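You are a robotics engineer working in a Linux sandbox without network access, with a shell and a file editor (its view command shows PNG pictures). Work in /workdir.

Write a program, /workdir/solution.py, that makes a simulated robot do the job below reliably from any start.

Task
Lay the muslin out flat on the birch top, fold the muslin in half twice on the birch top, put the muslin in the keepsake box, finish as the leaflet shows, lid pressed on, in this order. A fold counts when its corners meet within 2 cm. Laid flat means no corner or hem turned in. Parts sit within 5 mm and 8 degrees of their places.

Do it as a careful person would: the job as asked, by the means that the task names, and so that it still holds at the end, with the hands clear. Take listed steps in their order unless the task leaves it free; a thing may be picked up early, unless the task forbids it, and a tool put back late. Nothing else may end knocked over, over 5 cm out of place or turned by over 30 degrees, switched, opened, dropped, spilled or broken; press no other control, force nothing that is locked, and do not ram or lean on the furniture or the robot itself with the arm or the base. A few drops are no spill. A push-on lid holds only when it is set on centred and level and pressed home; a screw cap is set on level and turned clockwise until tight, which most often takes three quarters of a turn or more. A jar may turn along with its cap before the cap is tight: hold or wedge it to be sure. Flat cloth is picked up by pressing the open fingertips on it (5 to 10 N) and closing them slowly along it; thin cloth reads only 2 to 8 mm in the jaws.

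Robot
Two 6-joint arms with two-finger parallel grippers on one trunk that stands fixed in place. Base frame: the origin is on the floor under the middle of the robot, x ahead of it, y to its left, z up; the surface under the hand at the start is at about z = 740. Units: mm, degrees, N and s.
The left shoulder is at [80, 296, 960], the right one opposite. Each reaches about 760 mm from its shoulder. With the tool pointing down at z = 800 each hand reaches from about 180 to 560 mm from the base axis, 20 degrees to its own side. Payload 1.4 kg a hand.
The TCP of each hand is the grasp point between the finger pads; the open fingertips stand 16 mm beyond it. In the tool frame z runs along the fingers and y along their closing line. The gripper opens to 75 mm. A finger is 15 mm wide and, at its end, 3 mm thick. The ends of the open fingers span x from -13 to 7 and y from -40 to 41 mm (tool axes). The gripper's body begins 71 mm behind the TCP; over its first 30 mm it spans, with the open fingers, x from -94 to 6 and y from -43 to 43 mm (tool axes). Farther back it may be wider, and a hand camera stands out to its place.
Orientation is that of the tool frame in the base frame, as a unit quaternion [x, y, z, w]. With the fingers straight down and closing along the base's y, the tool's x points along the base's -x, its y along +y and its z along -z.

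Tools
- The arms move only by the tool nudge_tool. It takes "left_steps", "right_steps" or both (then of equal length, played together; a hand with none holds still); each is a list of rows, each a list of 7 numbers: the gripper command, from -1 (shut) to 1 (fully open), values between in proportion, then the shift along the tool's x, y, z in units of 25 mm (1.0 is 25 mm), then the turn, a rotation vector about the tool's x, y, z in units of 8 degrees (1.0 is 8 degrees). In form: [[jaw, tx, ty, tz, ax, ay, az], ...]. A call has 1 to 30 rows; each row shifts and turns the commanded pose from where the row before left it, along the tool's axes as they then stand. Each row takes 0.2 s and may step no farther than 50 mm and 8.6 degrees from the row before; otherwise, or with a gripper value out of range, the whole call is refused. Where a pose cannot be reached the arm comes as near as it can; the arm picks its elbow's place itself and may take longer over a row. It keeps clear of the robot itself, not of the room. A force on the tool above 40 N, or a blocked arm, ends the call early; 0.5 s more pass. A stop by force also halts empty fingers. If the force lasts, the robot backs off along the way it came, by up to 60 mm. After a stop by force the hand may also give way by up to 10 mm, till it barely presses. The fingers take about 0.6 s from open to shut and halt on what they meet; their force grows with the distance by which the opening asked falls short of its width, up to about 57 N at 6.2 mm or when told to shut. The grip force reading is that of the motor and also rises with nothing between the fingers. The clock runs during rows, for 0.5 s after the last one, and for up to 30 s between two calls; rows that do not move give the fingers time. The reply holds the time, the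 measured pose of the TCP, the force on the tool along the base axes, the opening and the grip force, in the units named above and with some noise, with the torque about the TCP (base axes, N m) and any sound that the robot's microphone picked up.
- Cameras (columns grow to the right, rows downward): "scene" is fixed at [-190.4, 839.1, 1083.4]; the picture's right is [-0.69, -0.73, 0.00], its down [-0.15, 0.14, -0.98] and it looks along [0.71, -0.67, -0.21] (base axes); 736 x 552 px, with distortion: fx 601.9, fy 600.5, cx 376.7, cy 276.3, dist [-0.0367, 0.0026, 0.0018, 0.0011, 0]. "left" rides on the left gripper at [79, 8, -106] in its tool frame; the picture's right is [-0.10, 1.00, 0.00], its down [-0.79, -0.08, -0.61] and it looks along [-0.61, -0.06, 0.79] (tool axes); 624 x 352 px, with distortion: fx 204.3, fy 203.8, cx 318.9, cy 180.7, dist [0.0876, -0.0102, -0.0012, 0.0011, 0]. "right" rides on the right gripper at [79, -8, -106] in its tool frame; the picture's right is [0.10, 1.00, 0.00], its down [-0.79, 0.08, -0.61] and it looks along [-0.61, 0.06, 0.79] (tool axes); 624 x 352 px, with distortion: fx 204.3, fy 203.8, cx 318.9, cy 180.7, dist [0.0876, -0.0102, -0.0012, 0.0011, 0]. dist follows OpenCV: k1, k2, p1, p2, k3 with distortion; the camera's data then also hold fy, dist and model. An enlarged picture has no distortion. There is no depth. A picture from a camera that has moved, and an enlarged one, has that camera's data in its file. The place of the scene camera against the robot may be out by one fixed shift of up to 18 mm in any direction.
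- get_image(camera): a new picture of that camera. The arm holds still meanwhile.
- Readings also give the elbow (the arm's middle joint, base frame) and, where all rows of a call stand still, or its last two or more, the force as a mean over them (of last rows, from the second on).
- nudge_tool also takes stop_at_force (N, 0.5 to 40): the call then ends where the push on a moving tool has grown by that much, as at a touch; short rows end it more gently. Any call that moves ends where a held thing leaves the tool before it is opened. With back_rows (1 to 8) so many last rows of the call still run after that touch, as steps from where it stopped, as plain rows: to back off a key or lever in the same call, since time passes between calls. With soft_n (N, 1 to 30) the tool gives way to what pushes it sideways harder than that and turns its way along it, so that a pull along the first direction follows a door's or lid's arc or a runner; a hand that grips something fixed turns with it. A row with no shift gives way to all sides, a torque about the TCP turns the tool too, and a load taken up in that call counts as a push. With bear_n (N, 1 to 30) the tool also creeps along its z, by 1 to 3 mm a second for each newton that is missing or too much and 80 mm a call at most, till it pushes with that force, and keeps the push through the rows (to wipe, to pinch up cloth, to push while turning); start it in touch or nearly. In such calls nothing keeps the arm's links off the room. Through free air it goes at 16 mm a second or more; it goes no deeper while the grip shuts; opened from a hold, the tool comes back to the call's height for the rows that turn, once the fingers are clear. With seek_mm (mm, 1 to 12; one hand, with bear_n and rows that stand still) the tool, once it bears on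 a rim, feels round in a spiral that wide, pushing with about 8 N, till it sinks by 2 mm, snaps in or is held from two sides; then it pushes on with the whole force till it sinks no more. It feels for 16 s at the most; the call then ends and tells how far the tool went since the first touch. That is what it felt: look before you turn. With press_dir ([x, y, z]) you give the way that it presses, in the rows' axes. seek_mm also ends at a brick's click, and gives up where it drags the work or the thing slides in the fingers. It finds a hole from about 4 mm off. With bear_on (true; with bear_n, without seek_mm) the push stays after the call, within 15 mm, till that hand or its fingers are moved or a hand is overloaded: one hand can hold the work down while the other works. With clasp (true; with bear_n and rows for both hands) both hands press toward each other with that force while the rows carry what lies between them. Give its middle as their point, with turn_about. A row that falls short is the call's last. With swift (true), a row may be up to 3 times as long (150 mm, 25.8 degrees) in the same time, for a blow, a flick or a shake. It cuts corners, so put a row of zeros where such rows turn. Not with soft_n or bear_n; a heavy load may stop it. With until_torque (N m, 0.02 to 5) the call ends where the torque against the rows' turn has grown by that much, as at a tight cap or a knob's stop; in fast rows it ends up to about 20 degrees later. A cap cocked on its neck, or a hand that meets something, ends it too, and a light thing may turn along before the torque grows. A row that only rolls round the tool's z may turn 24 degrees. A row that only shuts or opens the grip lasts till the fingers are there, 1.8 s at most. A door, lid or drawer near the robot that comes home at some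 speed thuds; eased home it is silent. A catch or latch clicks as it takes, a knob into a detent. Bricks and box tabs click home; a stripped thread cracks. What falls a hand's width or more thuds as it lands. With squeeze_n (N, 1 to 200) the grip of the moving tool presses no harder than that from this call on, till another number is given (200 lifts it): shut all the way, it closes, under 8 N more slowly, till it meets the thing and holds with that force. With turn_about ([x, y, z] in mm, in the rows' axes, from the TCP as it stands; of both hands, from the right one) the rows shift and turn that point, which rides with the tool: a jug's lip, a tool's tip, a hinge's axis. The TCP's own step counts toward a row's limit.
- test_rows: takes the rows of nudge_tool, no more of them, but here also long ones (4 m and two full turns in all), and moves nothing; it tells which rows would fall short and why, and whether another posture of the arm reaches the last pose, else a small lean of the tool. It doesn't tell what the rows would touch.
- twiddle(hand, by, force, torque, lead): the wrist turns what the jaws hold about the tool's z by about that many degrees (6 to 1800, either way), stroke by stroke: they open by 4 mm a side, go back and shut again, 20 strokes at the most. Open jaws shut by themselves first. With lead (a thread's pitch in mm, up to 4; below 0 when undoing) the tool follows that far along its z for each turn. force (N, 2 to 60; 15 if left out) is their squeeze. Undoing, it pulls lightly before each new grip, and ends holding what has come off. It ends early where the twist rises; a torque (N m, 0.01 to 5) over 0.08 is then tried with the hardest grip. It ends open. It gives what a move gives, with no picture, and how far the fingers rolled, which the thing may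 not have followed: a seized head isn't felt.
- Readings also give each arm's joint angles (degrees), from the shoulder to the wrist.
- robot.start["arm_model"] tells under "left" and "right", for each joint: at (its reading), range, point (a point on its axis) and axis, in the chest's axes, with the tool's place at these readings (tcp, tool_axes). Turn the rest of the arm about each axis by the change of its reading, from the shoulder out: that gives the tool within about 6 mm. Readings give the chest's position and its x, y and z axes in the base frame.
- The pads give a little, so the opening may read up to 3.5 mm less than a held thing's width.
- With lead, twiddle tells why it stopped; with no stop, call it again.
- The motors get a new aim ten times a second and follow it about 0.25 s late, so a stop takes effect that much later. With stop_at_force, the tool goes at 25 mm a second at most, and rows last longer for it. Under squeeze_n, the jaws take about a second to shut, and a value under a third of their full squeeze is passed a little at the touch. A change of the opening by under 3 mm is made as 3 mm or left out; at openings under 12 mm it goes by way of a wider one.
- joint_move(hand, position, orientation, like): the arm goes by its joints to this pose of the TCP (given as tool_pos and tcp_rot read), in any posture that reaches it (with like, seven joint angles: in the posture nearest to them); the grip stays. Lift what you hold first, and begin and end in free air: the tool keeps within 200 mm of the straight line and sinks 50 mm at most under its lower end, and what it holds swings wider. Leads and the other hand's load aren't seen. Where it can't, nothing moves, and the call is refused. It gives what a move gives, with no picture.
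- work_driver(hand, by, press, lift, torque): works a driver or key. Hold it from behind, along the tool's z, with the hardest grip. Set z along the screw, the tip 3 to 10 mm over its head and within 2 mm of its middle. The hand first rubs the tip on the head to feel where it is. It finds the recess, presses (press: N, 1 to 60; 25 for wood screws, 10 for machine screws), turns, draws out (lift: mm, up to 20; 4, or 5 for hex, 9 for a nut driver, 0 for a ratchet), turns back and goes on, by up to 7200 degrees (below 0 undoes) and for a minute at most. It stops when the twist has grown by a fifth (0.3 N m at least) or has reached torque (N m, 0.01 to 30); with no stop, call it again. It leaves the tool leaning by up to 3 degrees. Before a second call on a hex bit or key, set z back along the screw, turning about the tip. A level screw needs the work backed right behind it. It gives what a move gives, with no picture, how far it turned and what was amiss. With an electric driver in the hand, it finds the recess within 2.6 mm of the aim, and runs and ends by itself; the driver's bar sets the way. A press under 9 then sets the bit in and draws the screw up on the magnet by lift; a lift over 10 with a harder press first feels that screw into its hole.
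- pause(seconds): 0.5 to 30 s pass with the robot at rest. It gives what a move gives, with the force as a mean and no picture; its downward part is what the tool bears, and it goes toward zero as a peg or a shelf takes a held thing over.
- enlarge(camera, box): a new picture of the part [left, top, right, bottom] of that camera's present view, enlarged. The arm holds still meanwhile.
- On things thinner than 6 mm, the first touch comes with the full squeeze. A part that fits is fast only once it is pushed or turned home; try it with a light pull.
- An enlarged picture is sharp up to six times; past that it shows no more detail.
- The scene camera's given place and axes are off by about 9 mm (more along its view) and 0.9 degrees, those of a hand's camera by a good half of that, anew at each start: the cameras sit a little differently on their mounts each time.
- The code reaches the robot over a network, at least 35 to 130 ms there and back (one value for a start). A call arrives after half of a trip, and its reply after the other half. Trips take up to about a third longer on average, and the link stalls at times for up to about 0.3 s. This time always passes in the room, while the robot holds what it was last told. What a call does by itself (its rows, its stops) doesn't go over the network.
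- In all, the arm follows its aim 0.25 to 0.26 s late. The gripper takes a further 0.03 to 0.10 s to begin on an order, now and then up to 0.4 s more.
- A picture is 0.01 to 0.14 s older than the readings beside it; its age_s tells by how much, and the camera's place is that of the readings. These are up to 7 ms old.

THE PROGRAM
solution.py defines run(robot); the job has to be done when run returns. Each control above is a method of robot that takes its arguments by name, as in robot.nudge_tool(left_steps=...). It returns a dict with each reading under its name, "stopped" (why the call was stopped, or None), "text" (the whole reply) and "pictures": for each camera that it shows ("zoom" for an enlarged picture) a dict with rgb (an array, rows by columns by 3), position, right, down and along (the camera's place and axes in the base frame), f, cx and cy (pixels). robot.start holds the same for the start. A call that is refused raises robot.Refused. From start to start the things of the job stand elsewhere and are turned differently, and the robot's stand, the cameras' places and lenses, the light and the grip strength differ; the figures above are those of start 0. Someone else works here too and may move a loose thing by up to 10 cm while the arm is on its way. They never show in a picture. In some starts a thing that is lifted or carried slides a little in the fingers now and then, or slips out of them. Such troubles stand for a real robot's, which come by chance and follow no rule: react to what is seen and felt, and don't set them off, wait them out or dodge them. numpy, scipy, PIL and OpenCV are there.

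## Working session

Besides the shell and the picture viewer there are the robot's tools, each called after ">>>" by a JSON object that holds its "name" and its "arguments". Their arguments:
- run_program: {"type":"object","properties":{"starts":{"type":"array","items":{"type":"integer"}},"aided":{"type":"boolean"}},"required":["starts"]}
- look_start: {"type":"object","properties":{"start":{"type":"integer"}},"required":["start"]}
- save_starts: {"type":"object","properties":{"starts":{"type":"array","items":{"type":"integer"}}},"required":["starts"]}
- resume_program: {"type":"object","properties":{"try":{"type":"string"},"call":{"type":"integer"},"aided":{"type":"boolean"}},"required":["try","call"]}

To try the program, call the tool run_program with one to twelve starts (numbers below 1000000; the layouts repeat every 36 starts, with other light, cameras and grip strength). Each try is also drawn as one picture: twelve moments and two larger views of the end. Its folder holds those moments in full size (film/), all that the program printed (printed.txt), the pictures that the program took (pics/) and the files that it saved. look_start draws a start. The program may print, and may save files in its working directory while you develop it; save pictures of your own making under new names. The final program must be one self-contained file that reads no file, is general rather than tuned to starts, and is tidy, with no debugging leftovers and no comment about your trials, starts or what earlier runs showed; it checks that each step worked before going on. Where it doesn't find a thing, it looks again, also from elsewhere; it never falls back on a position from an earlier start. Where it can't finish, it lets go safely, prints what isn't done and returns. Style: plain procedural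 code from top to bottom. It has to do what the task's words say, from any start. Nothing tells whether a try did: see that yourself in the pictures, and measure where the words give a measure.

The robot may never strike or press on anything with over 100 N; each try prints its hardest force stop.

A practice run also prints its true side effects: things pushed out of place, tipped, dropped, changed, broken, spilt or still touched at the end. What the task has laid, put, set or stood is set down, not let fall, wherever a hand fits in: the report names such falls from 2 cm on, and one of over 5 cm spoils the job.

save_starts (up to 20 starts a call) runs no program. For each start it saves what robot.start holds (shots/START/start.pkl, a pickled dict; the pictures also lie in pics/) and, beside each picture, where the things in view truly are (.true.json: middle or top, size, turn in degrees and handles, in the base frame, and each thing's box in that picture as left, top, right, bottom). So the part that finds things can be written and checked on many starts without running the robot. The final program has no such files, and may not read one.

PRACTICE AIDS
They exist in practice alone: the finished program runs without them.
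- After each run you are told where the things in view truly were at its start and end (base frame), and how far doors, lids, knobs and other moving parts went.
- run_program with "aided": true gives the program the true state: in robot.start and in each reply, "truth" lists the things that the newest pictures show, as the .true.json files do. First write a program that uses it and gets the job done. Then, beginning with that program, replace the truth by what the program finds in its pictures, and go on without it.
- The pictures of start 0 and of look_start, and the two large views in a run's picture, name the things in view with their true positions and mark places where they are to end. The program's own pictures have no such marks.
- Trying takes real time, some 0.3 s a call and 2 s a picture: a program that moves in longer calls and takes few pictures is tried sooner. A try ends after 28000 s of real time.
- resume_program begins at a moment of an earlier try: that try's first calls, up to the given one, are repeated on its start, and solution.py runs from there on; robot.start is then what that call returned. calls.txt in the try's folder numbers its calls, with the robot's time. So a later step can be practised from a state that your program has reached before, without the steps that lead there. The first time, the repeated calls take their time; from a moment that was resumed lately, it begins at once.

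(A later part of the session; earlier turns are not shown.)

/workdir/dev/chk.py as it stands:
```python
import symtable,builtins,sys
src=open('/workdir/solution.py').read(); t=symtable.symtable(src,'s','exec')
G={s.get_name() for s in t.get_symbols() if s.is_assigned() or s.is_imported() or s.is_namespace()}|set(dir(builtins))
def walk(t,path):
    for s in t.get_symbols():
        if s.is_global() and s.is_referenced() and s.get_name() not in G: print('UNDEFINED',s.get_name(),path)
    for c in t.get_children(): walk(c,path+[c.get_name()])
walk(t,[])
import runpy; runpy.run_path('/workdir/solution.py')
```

>>> {"name": "run_program", "arguments": {"starts": [0,1,2,6,10,11,12,14,16,18,20,21], "aided": true}}

```text
start 0: the program ran to its end; ended at 562 s after 424 calls; force stops 0; side effects: none; picture: runs/123_start0/film.png
truly, at the start (base frame, mm): muslin middle [444.0, 51.0, 758.0], its own corners [[354.0, 88.0, 747.0], [394.0, 5.0, 741.0], [508.0, -1.0, 742.0], [453.0, 124.0, 741.0]], 21% lying open; birch top top [536.0, -5.0, 740.0], turned -90.0 degrees; keepsake box inside top [375.0, 315.0, 744.0], turned -90.0 degrees; little tray middle [563.0, -230.0, 756.0], turned -98.0 degrees; tooth tin middle [582.0, -390.0, 757.0], turned 61.0 degrees; toy brick middle [463.0, -378.0, 758.0], turned -91.0 degrees; keepsake lid middle [376.0, -148.0, 769.0], turned -102.0 degrees; room light switch middle [300.0, -483.0, 1150.0], slid to -0.0 (shut 0.0, open 4.0); keepsake box middle [375.0, 315.0, 775.0], turned -90.0 degrees; lid board middle [434.0, -245.0, 743.0], turned -98.0 degrees
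truly, at the end (base frame, mm): muslin middle [399.0, 96.0, 742.0], its own corners [[259.0, 215.0, 743.0], [281.0, -30.0, 749.0], [532.0, -33.0, 745.0], [529.0, 238.0, 741.0]], 92% lying open; birch top top [536.0, -5.0, 740.0], turned -90.0 degrees; little tray middle [563.0, -230.0, 756.0], turned -98.0 degrees; toy brick middle [463.0, -378.0, 758.0], turned -91.0 degrees; keepsake lid middle [312.0, -241.0, 769.0], turned -90.0 degrees; lid board middle [434.0, -245.0, 743.0], turned -98.0 degrees; keepsake box middle [539.0, 557.0, 775.0], turned -90.0 degrees
truly, parts that move: room light switch slides from 0 (shut) to 4 (open) mm: -0 at the start, -0 to -0 on the way, -0 at the end; pink kit box left front ear turns from 90 (shut) to 0 (open) degrees: -0 at the start, -0 to -0 on the way, -0 at the end; pink kit box left back ear turns from 90 (shut) to 0 (open) degrees: 0 at the start, 0 to 0 on the way, 0 at the end; pink kit box left lid wing turns from 90 (shut) to 0 (open) degrees: 0 at the start, 0 to 0 on the way, 0 at the end; pink kit box lid flap turns from 90 (shut) to 0 (open) degrees: 0 at the start, 0 to 0 on the way, 0 at the end; pink kit box left side turns from 90 (shut) to 0 (open) degrees: -0 at the start, -0 to -0 on the way, -0 at the end; pink kit box front wall turns from 90 (shut) to 0 (open) degrees: -0 at the start, -0 to -0 on the way, -0 at the end; pink kit box back wall turns from 90 (shut) to 0 (open) degrees: -0 at the start, -0 to -0 on the way, -0 at the end

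start 1: the program ran to its end; ended at 590 s after 413 calls; force stops 0; side effects: none; picture: runs/123_start1/film.png
truly, at the start (base frame, mm): muslin middle [498.0, 35.0, 757.0], its own corners [[409.0, 68.0, 747.0], [444.0, -17.0, 741.0], [557.0, -56.0, 743.0], [523.0, 100.0, 742.0]], 26% lying open; birch top top [536.0, -5.0, 740.0], turned -90.0 degrees; keepsake box inside top [375.0, 315.0, 744.0], turned -90.0 degrees; little tray middle [573.0, -213.0, 756.0], turned -110.0 degrees; tooth tin middle [591.0, -372.0, 758.0], turned -119.0 degrees; toy brick middle [407.0, -381.0, 758.0], turned 104.0 degrees; keepsake lid middle [345.0, -224.0, 769.0], turned -7.0 degrees; keepsake box middle [375.0, 315.0, 775.0], turned -90.0 degrees; lid board middle [435.0, -260.0, 743.0], turned -91.0 degrees
truly, at the end (base frame, mm): muslin middle [411.0, 79.0, 742.0], its own corners [[330.0, 222.0, 758.0], [328.0, -33.0, 743.0], [524.0, -72.0, 744.0], [549.0, 194.0, 741.0]], 87% lying open; birch top top [536.0, -5.0, 740.0], turned -90.0 degrees; little tray middle [573.0, -213.0, 756.0], turned -110.0 degrees; toy brick middle [407.0, -381.0, 758.0], turned 104.0 degrees; keepsake lid middle [313.0, -237.0, 769.0], turned 0.0 degrees; lid board middle [435.0, -260.0, 743.0], turned -91.0 degrees; keepsake box middle [536.0, 557.0, 775.0], turned -90.0 degrees
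truly, parts that move: pink kit box left back ear turns from 90 (shut) to 0 (open) degrees: 0 at the start, 0 to 0 on the way, 0 at the end; pink kit box left lid wing turns from 90 (shut) to 0 (open) degrees: 0 at the start, 0 to 0 on the way, 0 at the end; pink kit box lid flap turns from 90 (shut) to 0 (open) degrees: 0 at the start, 0 to 0 on the way, 0 at the end; pink kit box left front ear turns from 90 (shut) to 0 (open) degrees: -0 at the start, -0 to -0 on the way, -0 at the end; pink kit box left side turns from 90 (shut) to 0 (open) degrees: -0 at the start, -0 to -0 on the way, -0 at the end; pink kit box front wall turns from 90 (shut) to 0 (open) degrees: -0 at the start, -0 to -0 on the way, -0 at the end; pink kit box wall top turns from 90 (shut) to 0 (open) degrees: -0 at the start, -0 to -0 on the way, -0 at the end; pink kit box back wall turns from 90 (shut) to 0 (open) degrees: -0 at the start, -0 to -0 on the way, -0 at the end

start 2: the program ran to its end; ended at 574 s after 436 calls; force stops 0; side effects: none; picture: runs/123_start2/film.png
truly, at the start (base frame, mm): muslin middle [455.0, 46.0, 760.0], its own corners [[371.0, 82.0, 749.0], [409.0, -1.0, 741.0], [529.0, 8.0, 742.0], [467.0, 124.0, 741.0]], 22% lying open; birch top top [536.0, -5.0, 740.0], turned -90.0 degrees; keepsake box inside top [375.0, 315.0, 744.0], turned -90.0 degrees; little tray middle [561.0, -171.0, 756.0], turned -114.0 degrees; tooth tin middle [568.0, -422.0, 756.0], turned 80.0 degrees; toy brick middle [460.0, -394.0, 758.0], turned -90.0 degrees; keepsake lid middle [348.0, -226.0, 769.0], turned 95.0 degrees; keepsake box middle [375.0, 315.0, 775.0], turned -90.0 degrees; lid board middle [440.0, -275.0, 743.0], turned -90.0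 degrees
truly, at the end (base frame, mm): muslin middle [402.0, 97.0, 742.0], its own corners [[542.0, 227.0, 741.0], [509.0, -32.0, 741.0], [307.0, -28.0, 761.0], [325.0, 228.0, 744.0]], 88% lying open; birch top top [536.0, -5.0, 740.0], turned -90.0 degrees; keepsake box inside top [537.0, 555.0, 744.0], turned -90.0 degrees; little tray middle [561.0, -171.0, 756.0], turned -114.0 degrees; tooth tin middle [568.0, -422.0, 756.0], turned 80.0 degrees; toy brick middle [460.0, -394.0, 758.0], turned -90.0 degrees; keepsake lid middle [309.0, -242.0, 768.0], turned 90.0 degrees; lid board middle [440.0, -275.0, 743.0], turned -90.0 degrees; keepsake box middle [537.0, 555.0, 775.0], turned -90.0 degrees

start 6: the program ran to its end; ended at 565 s after 409 calls; force stops 0; side effects: none; picture: runs/123_start6/film.png
truly, at the start (base frame, mm): muslin middle [468.0, 30.0, 758.0], its own corners [[371.0, 55.0, 746.0], [412.0, -16.0, 740.0], [520.0, -63.0, 741.0], [474.0, 125.0, 741.0]], 27% lying open; birch top top [536.0, -5.0, 740.0], turned -90.0 degrees; keepsake box inside top [375.0, 315.0, 744.0], turned -90.0 degrees; little tray middle [572.0, -196.0, 756.0], turned -84.0 degrees; tooth tin middle [584.0, -338.0, 758.0], turned -84.0 degrees; toy brick middle [520.0, -377.0, 757.0], turned -95.0 degrees; keepsake lid middle [400.0, -223.0, 769.0], turned -84.0 degrees; keepsake box middle [375.0, 315.0, 775.0], turned -90.0 degrees; lid board middle [451.0, -242.0, 743.0], turned -84.0 degrees
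truly, at the end (base frame, mm): muslin middle [404.0, 99.0, 743.0], its own corners [[494.0, 240.0, 741.0], [522.0, -13.0, 741.0], [336.0, -40.0, 742.0], [335.0, 220.0, 749.0]], 77% lying open; birch top top [536.0, -5.0, 740.0], turned -90.0 degrees; keepsake box inside top [543.0, 558.0, 744.0], turned -90.0 degrees; little tray middle [572.0, -196.0, 756.0], turned -84.0 degrees; tooth tin middle [584.0, -338.0, 758.0], turned -84.0 degrees; toy brick middle [520.0, -377.0, 756.0], turned -95.0 degrees; keepsake lid middle [311.0, -241.0, 769.0], turned -90.0 degrees; lid board middle [451.0, -242.0, 743.0], turned -84.0 degrees; keepsake box middle [543.0, 558.0, 775.0], turned -90.0 degrees

start 10: the program ran to its end; ended at 601 s after 451 calls; force stops 0; side effects: none; picture: runs/123_start10/film.png
truly, at the start (base frame, mm): muslin middle [463.0, 54.0, 761.0], its own corners [[390.0, 97.0, 749.0], [410.0, 12.0, 741.0], [514.0, 1.0, 786.0], [470.0, 131.0, 741.0]], 20% lying open; birch top top [536.0, -5.0, 740.0], turned -90.0 degrees; keepsake box inside top [375.0, 315.0, 744.0], turned -90.0 degrees; little tray middle [591.0, -220.0, 756.0], turned -86.0 degrees; tooth tin middle [588.0, -398.0, 756.0], turned -64.0 degrees; toy brick middle [497.0, -404.0, 756.0], turned 149.0 degrees; keepsake lid middle [418.0, -239.0, 769.0], turned -86.0 degrees; keepsake box middle [375.0, 315.0, 775.0], turned -90.0 degrees; lid board middle [468.0, -260.0, 743.0], turned -86.0 degrees; room light switch middle [300.0, -483.0, 1150.0], slid to -0.0 (shut 0.0, open 4.0)
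truly, at the end (base frame, mm): muslin middle [387.0, 91.0, 743.0], its own corners [[509.0, 228.0, 741.0], [508.0, -35.0, 741.0], [330.0, -42.0, 749.0], [262.0, 189.0, 741.0]], 78% lying open; birch top top [536.0, -5.0, 740.0], turned -90.0 degrees; little tray middle [591.0, -220.0, 756.0], turned -86.0 degrees; tooth tin middle [588.0, -398.0, 756.0], turned -64.0 degrees; toy brick middle [497.0, -404.0, 756.0], turned 149.0 degrees; keepsake lid middle [311.0, -242.0, 769.0], turned -90.0 degrees; lid board middle [468.0, -260.0, 743.0], turned -86.0 degrees; keepsake box middle [536.0, 555.0, 775.0], turned -90.0 degrees
truly, parts that move: room light switch slides from 0 (shut) to 4 (open) mm: -0 at the start, -0 to -0 on the way, -0 at the end; pink kit box left front ear turns from 90 (shut) to 0 (open) degrees: -0 at the start, -0 to -0 on the way, -0 at the end; pink kit box left back ear turns from 90 (shut) to 0 (open) degrees: 0 at the start, 0 to 0 on the way, 0 at the end; pink kit box left lid wing turns from 90 (shut) to 0 (open) degrees: 0 at the start, 0 to 0 on the way, 0 at the end; pink kit box lid flap turns from 90 (shut) to 0 (open) degrees: 0 at the start, 0 to 0 on the way, 0 at the end; pink kit box left side turns from 90 (shut) to 0 (open) degrees: -0 at the start, -0 to -0 on the way, -0 at the end; pink kit box lid turns from 90 (shut) to 0 (open) degrees: -0 at the start, -0 to -0 on the way, -0 at the end

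start 11: the program ran to its end; ended at 588 s after 422 calls; force stops 0; side effects: none; picture: runs/123_start11/film.png
truly, at the start (base frame, mm): muslin middle [515.0, 37.0, 758.0], its own corners [[415.0, 50.0, 749.0], [471.0, -8.0, 741.0], [569.0, -49.0, 742.0], [557.0, 141.0, 741.0]], 25% lying open; birch top top [536.0, -5.0, 740.0], turned -90.0 degrees; keepsake box inside top [375.0, 315.0, 744.0], turned -90.0 degrees; little tray middle [566.0, -243.0, 756.0], turned -90.0 degrees; tooth tin middle [609.0, -409.0, 757.0], turned 171.0 degrees; toy brick middle [493.0, -388.0, 758.0], turned 83.0 degrees; keepsake lid middle [392.0, -250.0, 769.0], turned -90.0 degrees; keepsake box middle [375.0, 315.0, 775.0], turned -90.0 degrees; lid board middle [440.0, -275.0, 743.0], turned -90.0 degrees; room light switch middle [300.0, -483.0, 1150.0], slid to -0.0 (shut 0.0, open 4.0)
truly, at the end (base frame, mm): muslin middle [405.0, 94.0, 742.0], its own corners [[538.0, 232.0, 742.0], [536.0, -44.0, 741.0], [333.0, -30.0, 757.0], [330.0, 227.0, 743.0]], 85% lying open; birch top top [536.0, -5.0, 740.0], turned -90.0 degrees; keepsake box inside top [538.0, 556.0, 744.0], turned -90.0 degrees; little tray middle [566.0, -243.0, 756.0], turned -90.0 degrees; tooth tin middle [609.0, -409.0, 757.0], turned 171.0 degrees; toy brick middle [493.0, -388.0, 758.0], turned 84.0 degrees; keepsake lid middle [311.0, -242.0, 768.0], turned -90.0 degrees; lid board middle [440.0, -275.0, 743.0], turned -90.0 degrees; keepsake box middle [538.0, 556.0, 775.0], turned -90.0 degrees
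truly, parts that move: room light switch slides from 0 (shut) to 4 (open) mm: -0 at the start, -0 to -0 on the way, -0 at the end

start 12: the program ran to its end; ended at 590 s after 428 calls; force stops 0; side effects: none; picture: runs/123_start12/film.png
truly, at the start (base frame, mm): muslin middle [470.0, 42.0, 763.0], its own corners [[390.0, 89.0, 741.0], [411.0, -9.0, 740.0], [523.0, 19.0, 741.0], [496.0, 148.0, 741.0]], 23% lying open; birch top top [536.0, -5.0, 740.0], turned -90.0 degrees; keepsake box inside top [375.0, 315.0, 744.0], turned -90.0 degrees; little tray middle [580.0, -253.0, 756.0], turned -91.0 degrees; tooth tin middle [574.0, -395.0, 758.0], turned -91.0 degrees; toy brick middle [472.0, -402.0, 758.0], turned -91.0 degrees; keepsake lid middle [403.0, -177.0, 769.0], turned -72.0 degrees; room light switch middle [300.0, -483.0, 1150.0], slid to -0.0 (shut 0.0, open 4.0); keepsake box middle [375.0, 315.0, 775.0], turned -90.0 degrees; lid board middle [454.0, -283.0, 743.0], turned -91.0 degrees
truly, at the end (base frame, mm): muslin middle [410.0, 88.0, 742.0], its own corners [[546.0, 224.0, 743.0], [539.0, -51.0, 743.0], [303.0, -43.0, 758.0], [318.0, 202.0, 762.0]], 90% lying open; birch top top [536.0, -5.0, 740.0], turned -90.0 degrees; keepsake box inside top [534.0, 557.0, 744.0], turned -90.0 degrees; little tray middle [580.0, -253.0, 756.0], turned -91.0 degrees; tooth tin middle [574.0, -395.0, 758.0], turned -91.0 degrees; toy brick middle [472.0, -403.0, 758.0], turned -91.0 degrees; keepsake lid middle [310.0, -242.0, 768.0], turned -90.0 degrees; lid board middle [454.0, -283.0, 743.0], turned -91.0 degrees; keepsake box middle [534.0, 557.0, 775.0], turned -90.0 degrees
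truly, parts that move: room light switch slides from 0 (shut) to 4 (open) mm: -0 at the start, -0 to -0 on the way, -0 at the end

start 14: the program ran to its end; ended at 581 s after 420 calls; force stops 0; side effects: none; picture: runs/123_start14/film.png
truly, at the start (base frame, mm): muslin middle [432.0, 45.0, 758.0], its own corners [[356.0, 81.0, 746.0], [382.0, 9.0, 741.0], [479.0, -39.0, 741.0], [472.0, 141.0, 741.0]], 22% lying open; birch top top [536.0, -5.0, 740.0], turned -90.0 degrees; keepsake box inside top [375.0, 315.0, 744.0], turned -90.0 degrees; little tray middle [569.0, -147.0, 756.0], turned -75.0 degrees; tooth tin middle [608.0, -354.0, 758.0], turned 148.0 degrees; toy brick middle [514.0, -395.0, 758.0], turned -2.0 degrees; keepsake lid middle [403.0, -262.0, 769.0], turned -82.0 degrees; keepsake box middle [375.0, 315.0, 775.0], turned -90.0 degrees; lid board middle [454.0, -280.0, 743.0], turned -82.0 degrees
truly, at the end (base frame, mm): muslin middle [423.0, 121.0, 742.0], its own corners [[558.0, 256.0, 753.0], [553.0, -13.0, 741.0], [287.0, -14.0, 745.0], [303.0, 238.0, 751.0]], 95% lying open; birch top top [536.0, -5.0, 740.0], turned -90.0 degrees; keepsake box inside top [538.0, 556.0, 744.0], turned -90.0 degrees; little tray middle [569.0, -147.0, 756.0], turned -75.0 degrees; tooth tin middle [608.0, -354.0, 758.0], turned 148.0 degrees; toy brick middle [515.0, -395.0, 758.0], turned -2.0 degrees; keepsake lid middle [312.0, -243.0, 768.0], turned -90.0 degrees; lid board middle [454.0, -280.0, 743.0], turned -82.0 degrees; keepsake box middle [538.0, 556.0, 775.0], turned -90.0 degrees

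start 16: the program ran to its end; ended at 560 s after 423 calls; force stops 0; side effects: none; picture: runs/123_start16/film.png
truly, at the start (base frame, mm): muslin middle [489.0, 46.0, 761.0], its own corners [[403.0, 66.0, 745.0], [440.0, 1.0, 741.0], [566.0, -9.0, 742.0], [494.0, 128.0, 741.0]], 24% lying open; birch top top [536.0, -5.0, 740.0], turned -90.0 degrees; keepsake box inside top [375.0, 315.0, 744.0], turned -90.0 degrees; little tray middle [570.0, -246.0, 756.0], turned -92.0 degrees; tooth tin middle [539.0, -412.0, 758.0], turned -157.0 degrees; toy brick middle [356.0, -399.0, 758.0], turned 177.0 degrees; keepsake lid middle [357.0, -167.0, 768.0], turned -3.0 degrees; keepsake box middle [375.0, 315.0, 775.0], turned -90.0 degrees; lid board middle [443.0, -275.0, 743.0], turned -92.0 degrees
truly, at the end (base frame, mm): muslin middle [414.0, 90.0, 743.0], its own corners [[288.0, 222.0, 744.0], [289.0, -42.0, 743.0], [538.0, -20.0, 755.0], [518.0, 217.0, 750.0]], 93% lying open; birch top top [536.0, -5.0, 740.0], turned -90.0 degrees; keepsake box inside top [536.0, 556.0, 744.0], turned -90.0 degrees; little tray middle [570.0, -246.0, 756.0], turned -92.0 degrees; tooth tin middle [539.0, -412.0, 758.0], turned -157.0 degrees; toy brick middle [356.0, -399.0, 758.0], turned 177.0 degrees; keepsake lid middle [308.0, -240.0, 768.0], turned 0.0 degrees; lid board middle [443.0, -275.0, 743.0], turned -92.0 degrees

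start 18: the program ran to its end; ended at 599 s after 431 calls; force stops 0; side effects: none; picture: runs/123_start18/film.png
truly, at the start (base frame, mm): muslin middle [524.0, 38.0, 762.0], its own corners [[455.0, 72.0, 741.0], [487.0, -14.0, 741.0], [573.0, -34.0, 800.0], [522.0, 155.0, 741.0]], 22% lying open; birch top top [536.0, -5.0, 740.0], turned -90.0 degrees; keepsake box inside top [375.0, 315.0, 744.0], turned -90.0 degrees; little tray middle [566.0, -243.0, 756.0], turned -90.0 degrees; tooth tin middle [599.0, -416.0, 757.0], turned -138.0 degrees; toy brick middle [409.0, -375.0, 758.0], turned -123.0 degrees; keepsake lid middle [360.0, -184.0, 768.0], turned 102.0 degrees; room light switch middle [300.0, -483.0, 1150.0], slid to -0.0 (shut 0.0, open 4.0); keepsake box middle [375.0, 315.0, 775.0], turned -90.0 degrees; lid board middle [440.0, -275.0, 743.0], turned -90.0 degrees
truly, at the end (base frame, mm): muslin middle [433.0, 91.0, 742.0], its own corners [[298.0, -47.0, 741.0], [535.0, -10.0, 741.0], [566.0, 225.0, 751.0], [306.0, 218.0, 747.0]], 95% lying open; birch top top [536.0, -5.0, 740.0], turned -90.0 degrees; keepsake box inside top [536.0, 560.0, 744.0], turned -90.0 degrees; little tray middle [566.0, -243.0, 756.0], turned -90.0 degrees; tooth tin middle [599.0, -416.0, 757.0], turned -138.0 degrees; keepsake lid middle [311.0, -229.0, 768.0], turned 90.0 degrees; lid board middle [440.0, -275.0, 743.0], turned -90.0 degrees; keepsake box middle [536.0, 560.0, 775.0], turned -90.0 degrees
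truly, parts that move: room light switch slides from 0 (shut) to 4 (open) mm: -0 at the start, -0 to -0 on the way, -0 at the end; pink kit box left lid wing turns from 90 (shut) to 0 (open) degrees: 0 at the start, 0 to 0 on the way, 0 at the end; pink kit box lid flap turns from 90 (shut) to 0 (open) degrees: 0 at the start, 0 to 0 on the way, 0 at the end; pink kit box lid turns from 90 (shut) to 0 (open) degrees: -0 at the start, -0 to -0 on the way, -0 at the end

start 20: the program ran to its end; ended at 590 s after 421 calls; force stops 0; side effects: none; picture: runs/123_start20/film.png
truly, at the start (base frame, mm): muslin middle [440.0, 43.0, 758.0], its own corners [[399.0, 87.0, 741.0], [380.0, 1.0, 741.0], [522.0, -13.0, 743.0], [490.0, 148.0, 741.0]], 25% lying open; birch top top [536.0, -5.0, 740.0], turned -90.0 degrees; keepsake box inside top [375.0, 315.0, 744.0], turned -90.0 degrees; little tray middle [567.0, -246.0, 756.0], turned -92.0 degrees; tooth tin middle [587.0, -393.0, 758.0], turned 137.0 degrees; toy brick middle [441.0, -396.0, 758.0], turned -103.0 degrees; keepsake lid middle [369.0, -237.0, 769.0], turned 178.0 degrees; room light switch middle [300.0, -483.0, 1150.0], slid to -0.0 (shut 0.0, open 4.0); keepsake box middle [375.0, 315.0, 775.0], turned -90.0 degrees; lid board middle [440.0, -274.0, 743.0], turned -92.0 degrees
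truly, at the end (base frame, mm): muslin middle [426.0, 78.0, 742.0], its own corners [[295.0, 224.0, 741.0], [301.0, -51.0, 755.0], [551.0, -64.0, 747.0], [561.0, 195.0, 741.0]], 96% lying open; birch top top [536.0, -5.0, 740.0], turned -90.0 degrees; keepsake box inside top [539.0, 558.0, 744.0], turned -90.0 degrees; little tray middle [566.0, -246.0, 756.0], turned -92.0 degrees; tooth tin middle [587.0, -393.0, 758.0], turned 137.0 degrees; toy brick middle [441.0, -396.0, 758.0], turned -103.0 degrees; keepsake lid middle [313.0, -241.0, 769.0], turned 180.0 degrees; lid board middle [440.0, -274.0, 743.0], turned -92.0 degrees
truly, parts that move: room light switch slides from 0 (shut) to 4 (open) mm: -0 at the start, -0 to -0 on the way, -0 at the end

start 21: the program ran to its end; ended at 584 s after 421 calls; force stops 1, the hardest at 40 N; side effects: none; picture: runs/123_start21/film.png
truly, at the start (base frame, mm): muslin middle [438.0, 39.0, 758.0], its own corners [[351.0, 66.0, 744.0], [399.0, 20.0, 741.0], [499.0, -2.0, 743.0], [472.0, 142.0, 741.0]], 24% lying open; birch top top [536.0, -5.0, 740.0], turned -90.0 degrees; keepsake box inside top [375.0, 315.0, 744.0], turned -90.0 degrees; little tray middle [582.0, -219.0, 756.0], turned -85.0 degrees; tooth tin middle [404.0, -397.0, 758.0], turned -92.0 degrees; toy brick middle [530.0, -366.0, 758.0], turned 89.0 degrees; keepsake lid middle [401.0, -205.0, 769.0], turned -87.0 degrees; room light switch middle [300.0, -483.0, 1150.0], slid to -0.0 (shut 0.0, open 4.0); keepsake box middle [375.0, 315.0, 775.0], turned -90.0 degrees; lid board middle [459.0, -261.0, 743.0], turned -85.0 degrees
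truly, at the end (base frame, mm): muslin middle [406.0, 86.0, 742.0], its own corners [[309.0, 216.0, 764.0], [310.0, -29.0, 747.0], [505.0, -59.0, 741.0], [532.0, 196.0, 765.0]], 84% lying open; birch top top [536.0, -5.0, 740.0], turned -90.0 degrees; keepsake box inside top [537.0, 558.0, 744.0], turned -90.0 degrees; little tray middle [582.0, -219.0, 756.0], turned -85.0 degrees; tooth tin middle [404.0, -397.0, 758.0], turned -92.0 degrees; toy brick middle [530.0, -366.0, 758.0], turned 89.0 degrees; keepsake lid middle [311.0, -241.0, 769.0], turned -90.0 degrees; lid board middle [459.0, -261.0, 743.0], turned -85.0 degrees; keepsake box middle [537.0, 558.0, 775.0], turned -90.0 degrees
truly, parts that move: room light switch slides from 0 (shut) to 4 (open) mm: -0 at the start, -0 to -0 on the way, -0 at the end
```

```bash
cd /workdir; wc -l src/*.py dev/e65.py dev/e63.py; cat dev/e65.py; cat dev/mk.sh
```

```text
  284 src/p1_arm.py
  285 src/p2_see.py
  414 src/p3_cloth.py
  383 src/p4_parts.py
  191 src/p5_brink.py
   96 src/p6_job.py
   68 dev/e65.py
   25 dev/e63.py
 1746 total
RNG = np.random.default_rng()
DBG['extra'] = []
def true_corners(): return np.array(DBG['truth']['muslin']['own_corners'], float)
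def states(edge):
    C = true_corners(); pose, size = rectangle(edge); loc = (C - pose[0]) @ pose[1]; out = {}
    for i, c in enumerate(loc):
        end = 1 if c[0] > 0 else -1
        out[i] = end, HANDS[int(c[1] < 0)], np.round([size[0] / 2 - c[0] if end == 1 else c[0] - (size[0] / 2 - 271), size[1] / 2 - abs(c[1]), c[2]]).astype(int)
    return out
def test_move(edge):
    found, S = corners(edge), states(edge); ids = {(e, h): i for i, (e, h, _) in S.items()}
    if len(ids) < 4: return None
    end = -1 if all(S[ids[-1, h]][2][2] >= 4 for h in HANDS) else 1
    across = unit(found[end, 'left'][0] - found[end, 'right'][0]); inward = end * np.cross(Z, across)
    par, width = {}, 44.
    for h in HANDS:
        point, _, gap = found[end, h]; loc = (edge - point) @ np.array([inward, -SIDE[h] * across]).T
        hem = np.median(np.r_[loc[(abs(loc[:, 1] - 22) < 6) & (loc[:, 0] < 70), 0], 0][:-1]) if np.any((abs(loc[:, 1] - 22) < 6) & (loc[:, 0] < 70)) else 0
        hover = bool(gap > 10 and RNG.random() < .6)
        par[h] = dict(gap=gap, hem=hem, hover=hover, s=10 if hover else 1.4, a=(hem + 28 if hover else max(hem, 0) * .6 + 23), side=float(RNG.choice([9, 14])) + max(gap - 8, 0) * .5)
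    def pose_for(hand, yaw, pitch):
        if abs(wrap(yaw - bearing(inward) - 90, 180)) > 20: return None
        sign = np.sign(heading(yaw + 90) @ inward); p = par[hand]
        return pinch_pose(hand, found[end, hand][0] - p['side'] * SIDE[hand] * across + (p['a'] - width / 2) * sign * heading(yaw + 90), yaw, pitch, p['s'] * sign)
    poses = facing_poses(pose_for, bearing(across))
    if not poses: return None
    near = {hand: (position + 14 * Z, rotation) for hand, (position, rotation) in poses.items()}
    move_both({hand: raised(hand, pose, 70) for hand, pose in poses.items()}, jaw=width, rest=2)
    for h in HANDS: picture(h); par[h]['view0'] = len(DBG['views']) - 1
    if not move_both(near, step=25): lift(HANDS, 110); return {}
    home_in(near, 2, 2); aims = {hand: aimed(hand) for hand in poses}
    press_down(poses)
    for h in HANDS: par[h].update(off=(where(h)[0] - poses[h][0]) @ np.array([inward, across, Z]).T, slope=np.degrees(np.arcsin(where(h)[1][2, 1]) - np.arcsin(poses[h][1][2, 1])))
    close_slowly(poses); move_both(aims, step=12); closeup('right', 45); C = true_corners()
    rec = dict(end=end, before=S, par=par, ids=ids, n=STATE['n'], area0=spread(edge)); DBG['extra'].append(rec)
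    for h in HANDS:
        d = C[ids[end, h]] - ends_at(h); par[h].update(open=opening(h), dz=d[2], din=d @ inward)
        say('   TRIAL', end, h, ids[end, h], S[ids[end, h]][2], {k: round(float(v), 1) if isinstance(v, float) else v for k, v in par[h].items()})
    if not all(map(holding, HANDS)):
        grip(HANDS, 45); lift(HANDS, 110, step=30); return {}
    half = hang(8)
    if end == -1:
        rec.update(iron=float(RNG.choice([45, 65, 85])), lean=float(RNG.choice([30, 45])), height=44)
        move_both(abreast(lane(215, 0, TABLE + 292), half, rec['iron']), rest=2)
        picture('left'); rec['ironed'] = true_corners()
    else:
        rec['lean'], rec['height'] = [(-25, 22), (0, 22), (0, 35)][RNG.integers(3)]
    held = [h for h in HANDS if holding(h)]
    if len(held) < 2:
        rec['lost'] = held
        if held: park(HANDS[held[0] == 'left'], jaw=75); drop_in_lane(held[0])
        return {}
    lay(half, rec['lean'], rec['height'])
    return rec
def main(robot):
    begin(robot); calibrate(); STATE['home'] = THINGS['box']; clear_lane()
    dice, before, stuck, near_cost, last = np.random.default_rng(0), 0, 0, 1.5, None
    while STATE['reply']['time_s'] < 560:
        views, edge = see_muslin()
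        if last: last.update(after=states(edge), area=spread(edge)); say('   AFTER', last['after'])
        stuck, before = stuck + 1 if spread(edge) < before + .04 else 0, spread(edge)
        size = rectangle(edge)[1]
        last = test_move(edge) if spread(edge) > .8 and size.min() > 225 and size.max() < 300 else None
        if last is not None: continue
        depth = 4 + 22 * (stuck > 1 and stuck % 2 == 0 and spread(edge) < .7)
        poses = best_pair(views, edge, lambda: dice.random() * min(stuck, 3), {1: near_cost}, depth)[0]
        if not poses or stuck % 5 == 4 and spread(edge) < .7: fetch_muslin(views, edge, dice.random, depth)
        elif shake_out(edge, poses): near_cost = 2.5
cd /workdir; cat src/p[1-8]*.py > dev/sol.py; F=""; for n in "$@"; do F="$F dev/$n.py"; done; cat dev/sol.py dev/dbg.py dev/x0.py $F > solution.py; python3 dev/chk.py; date
```

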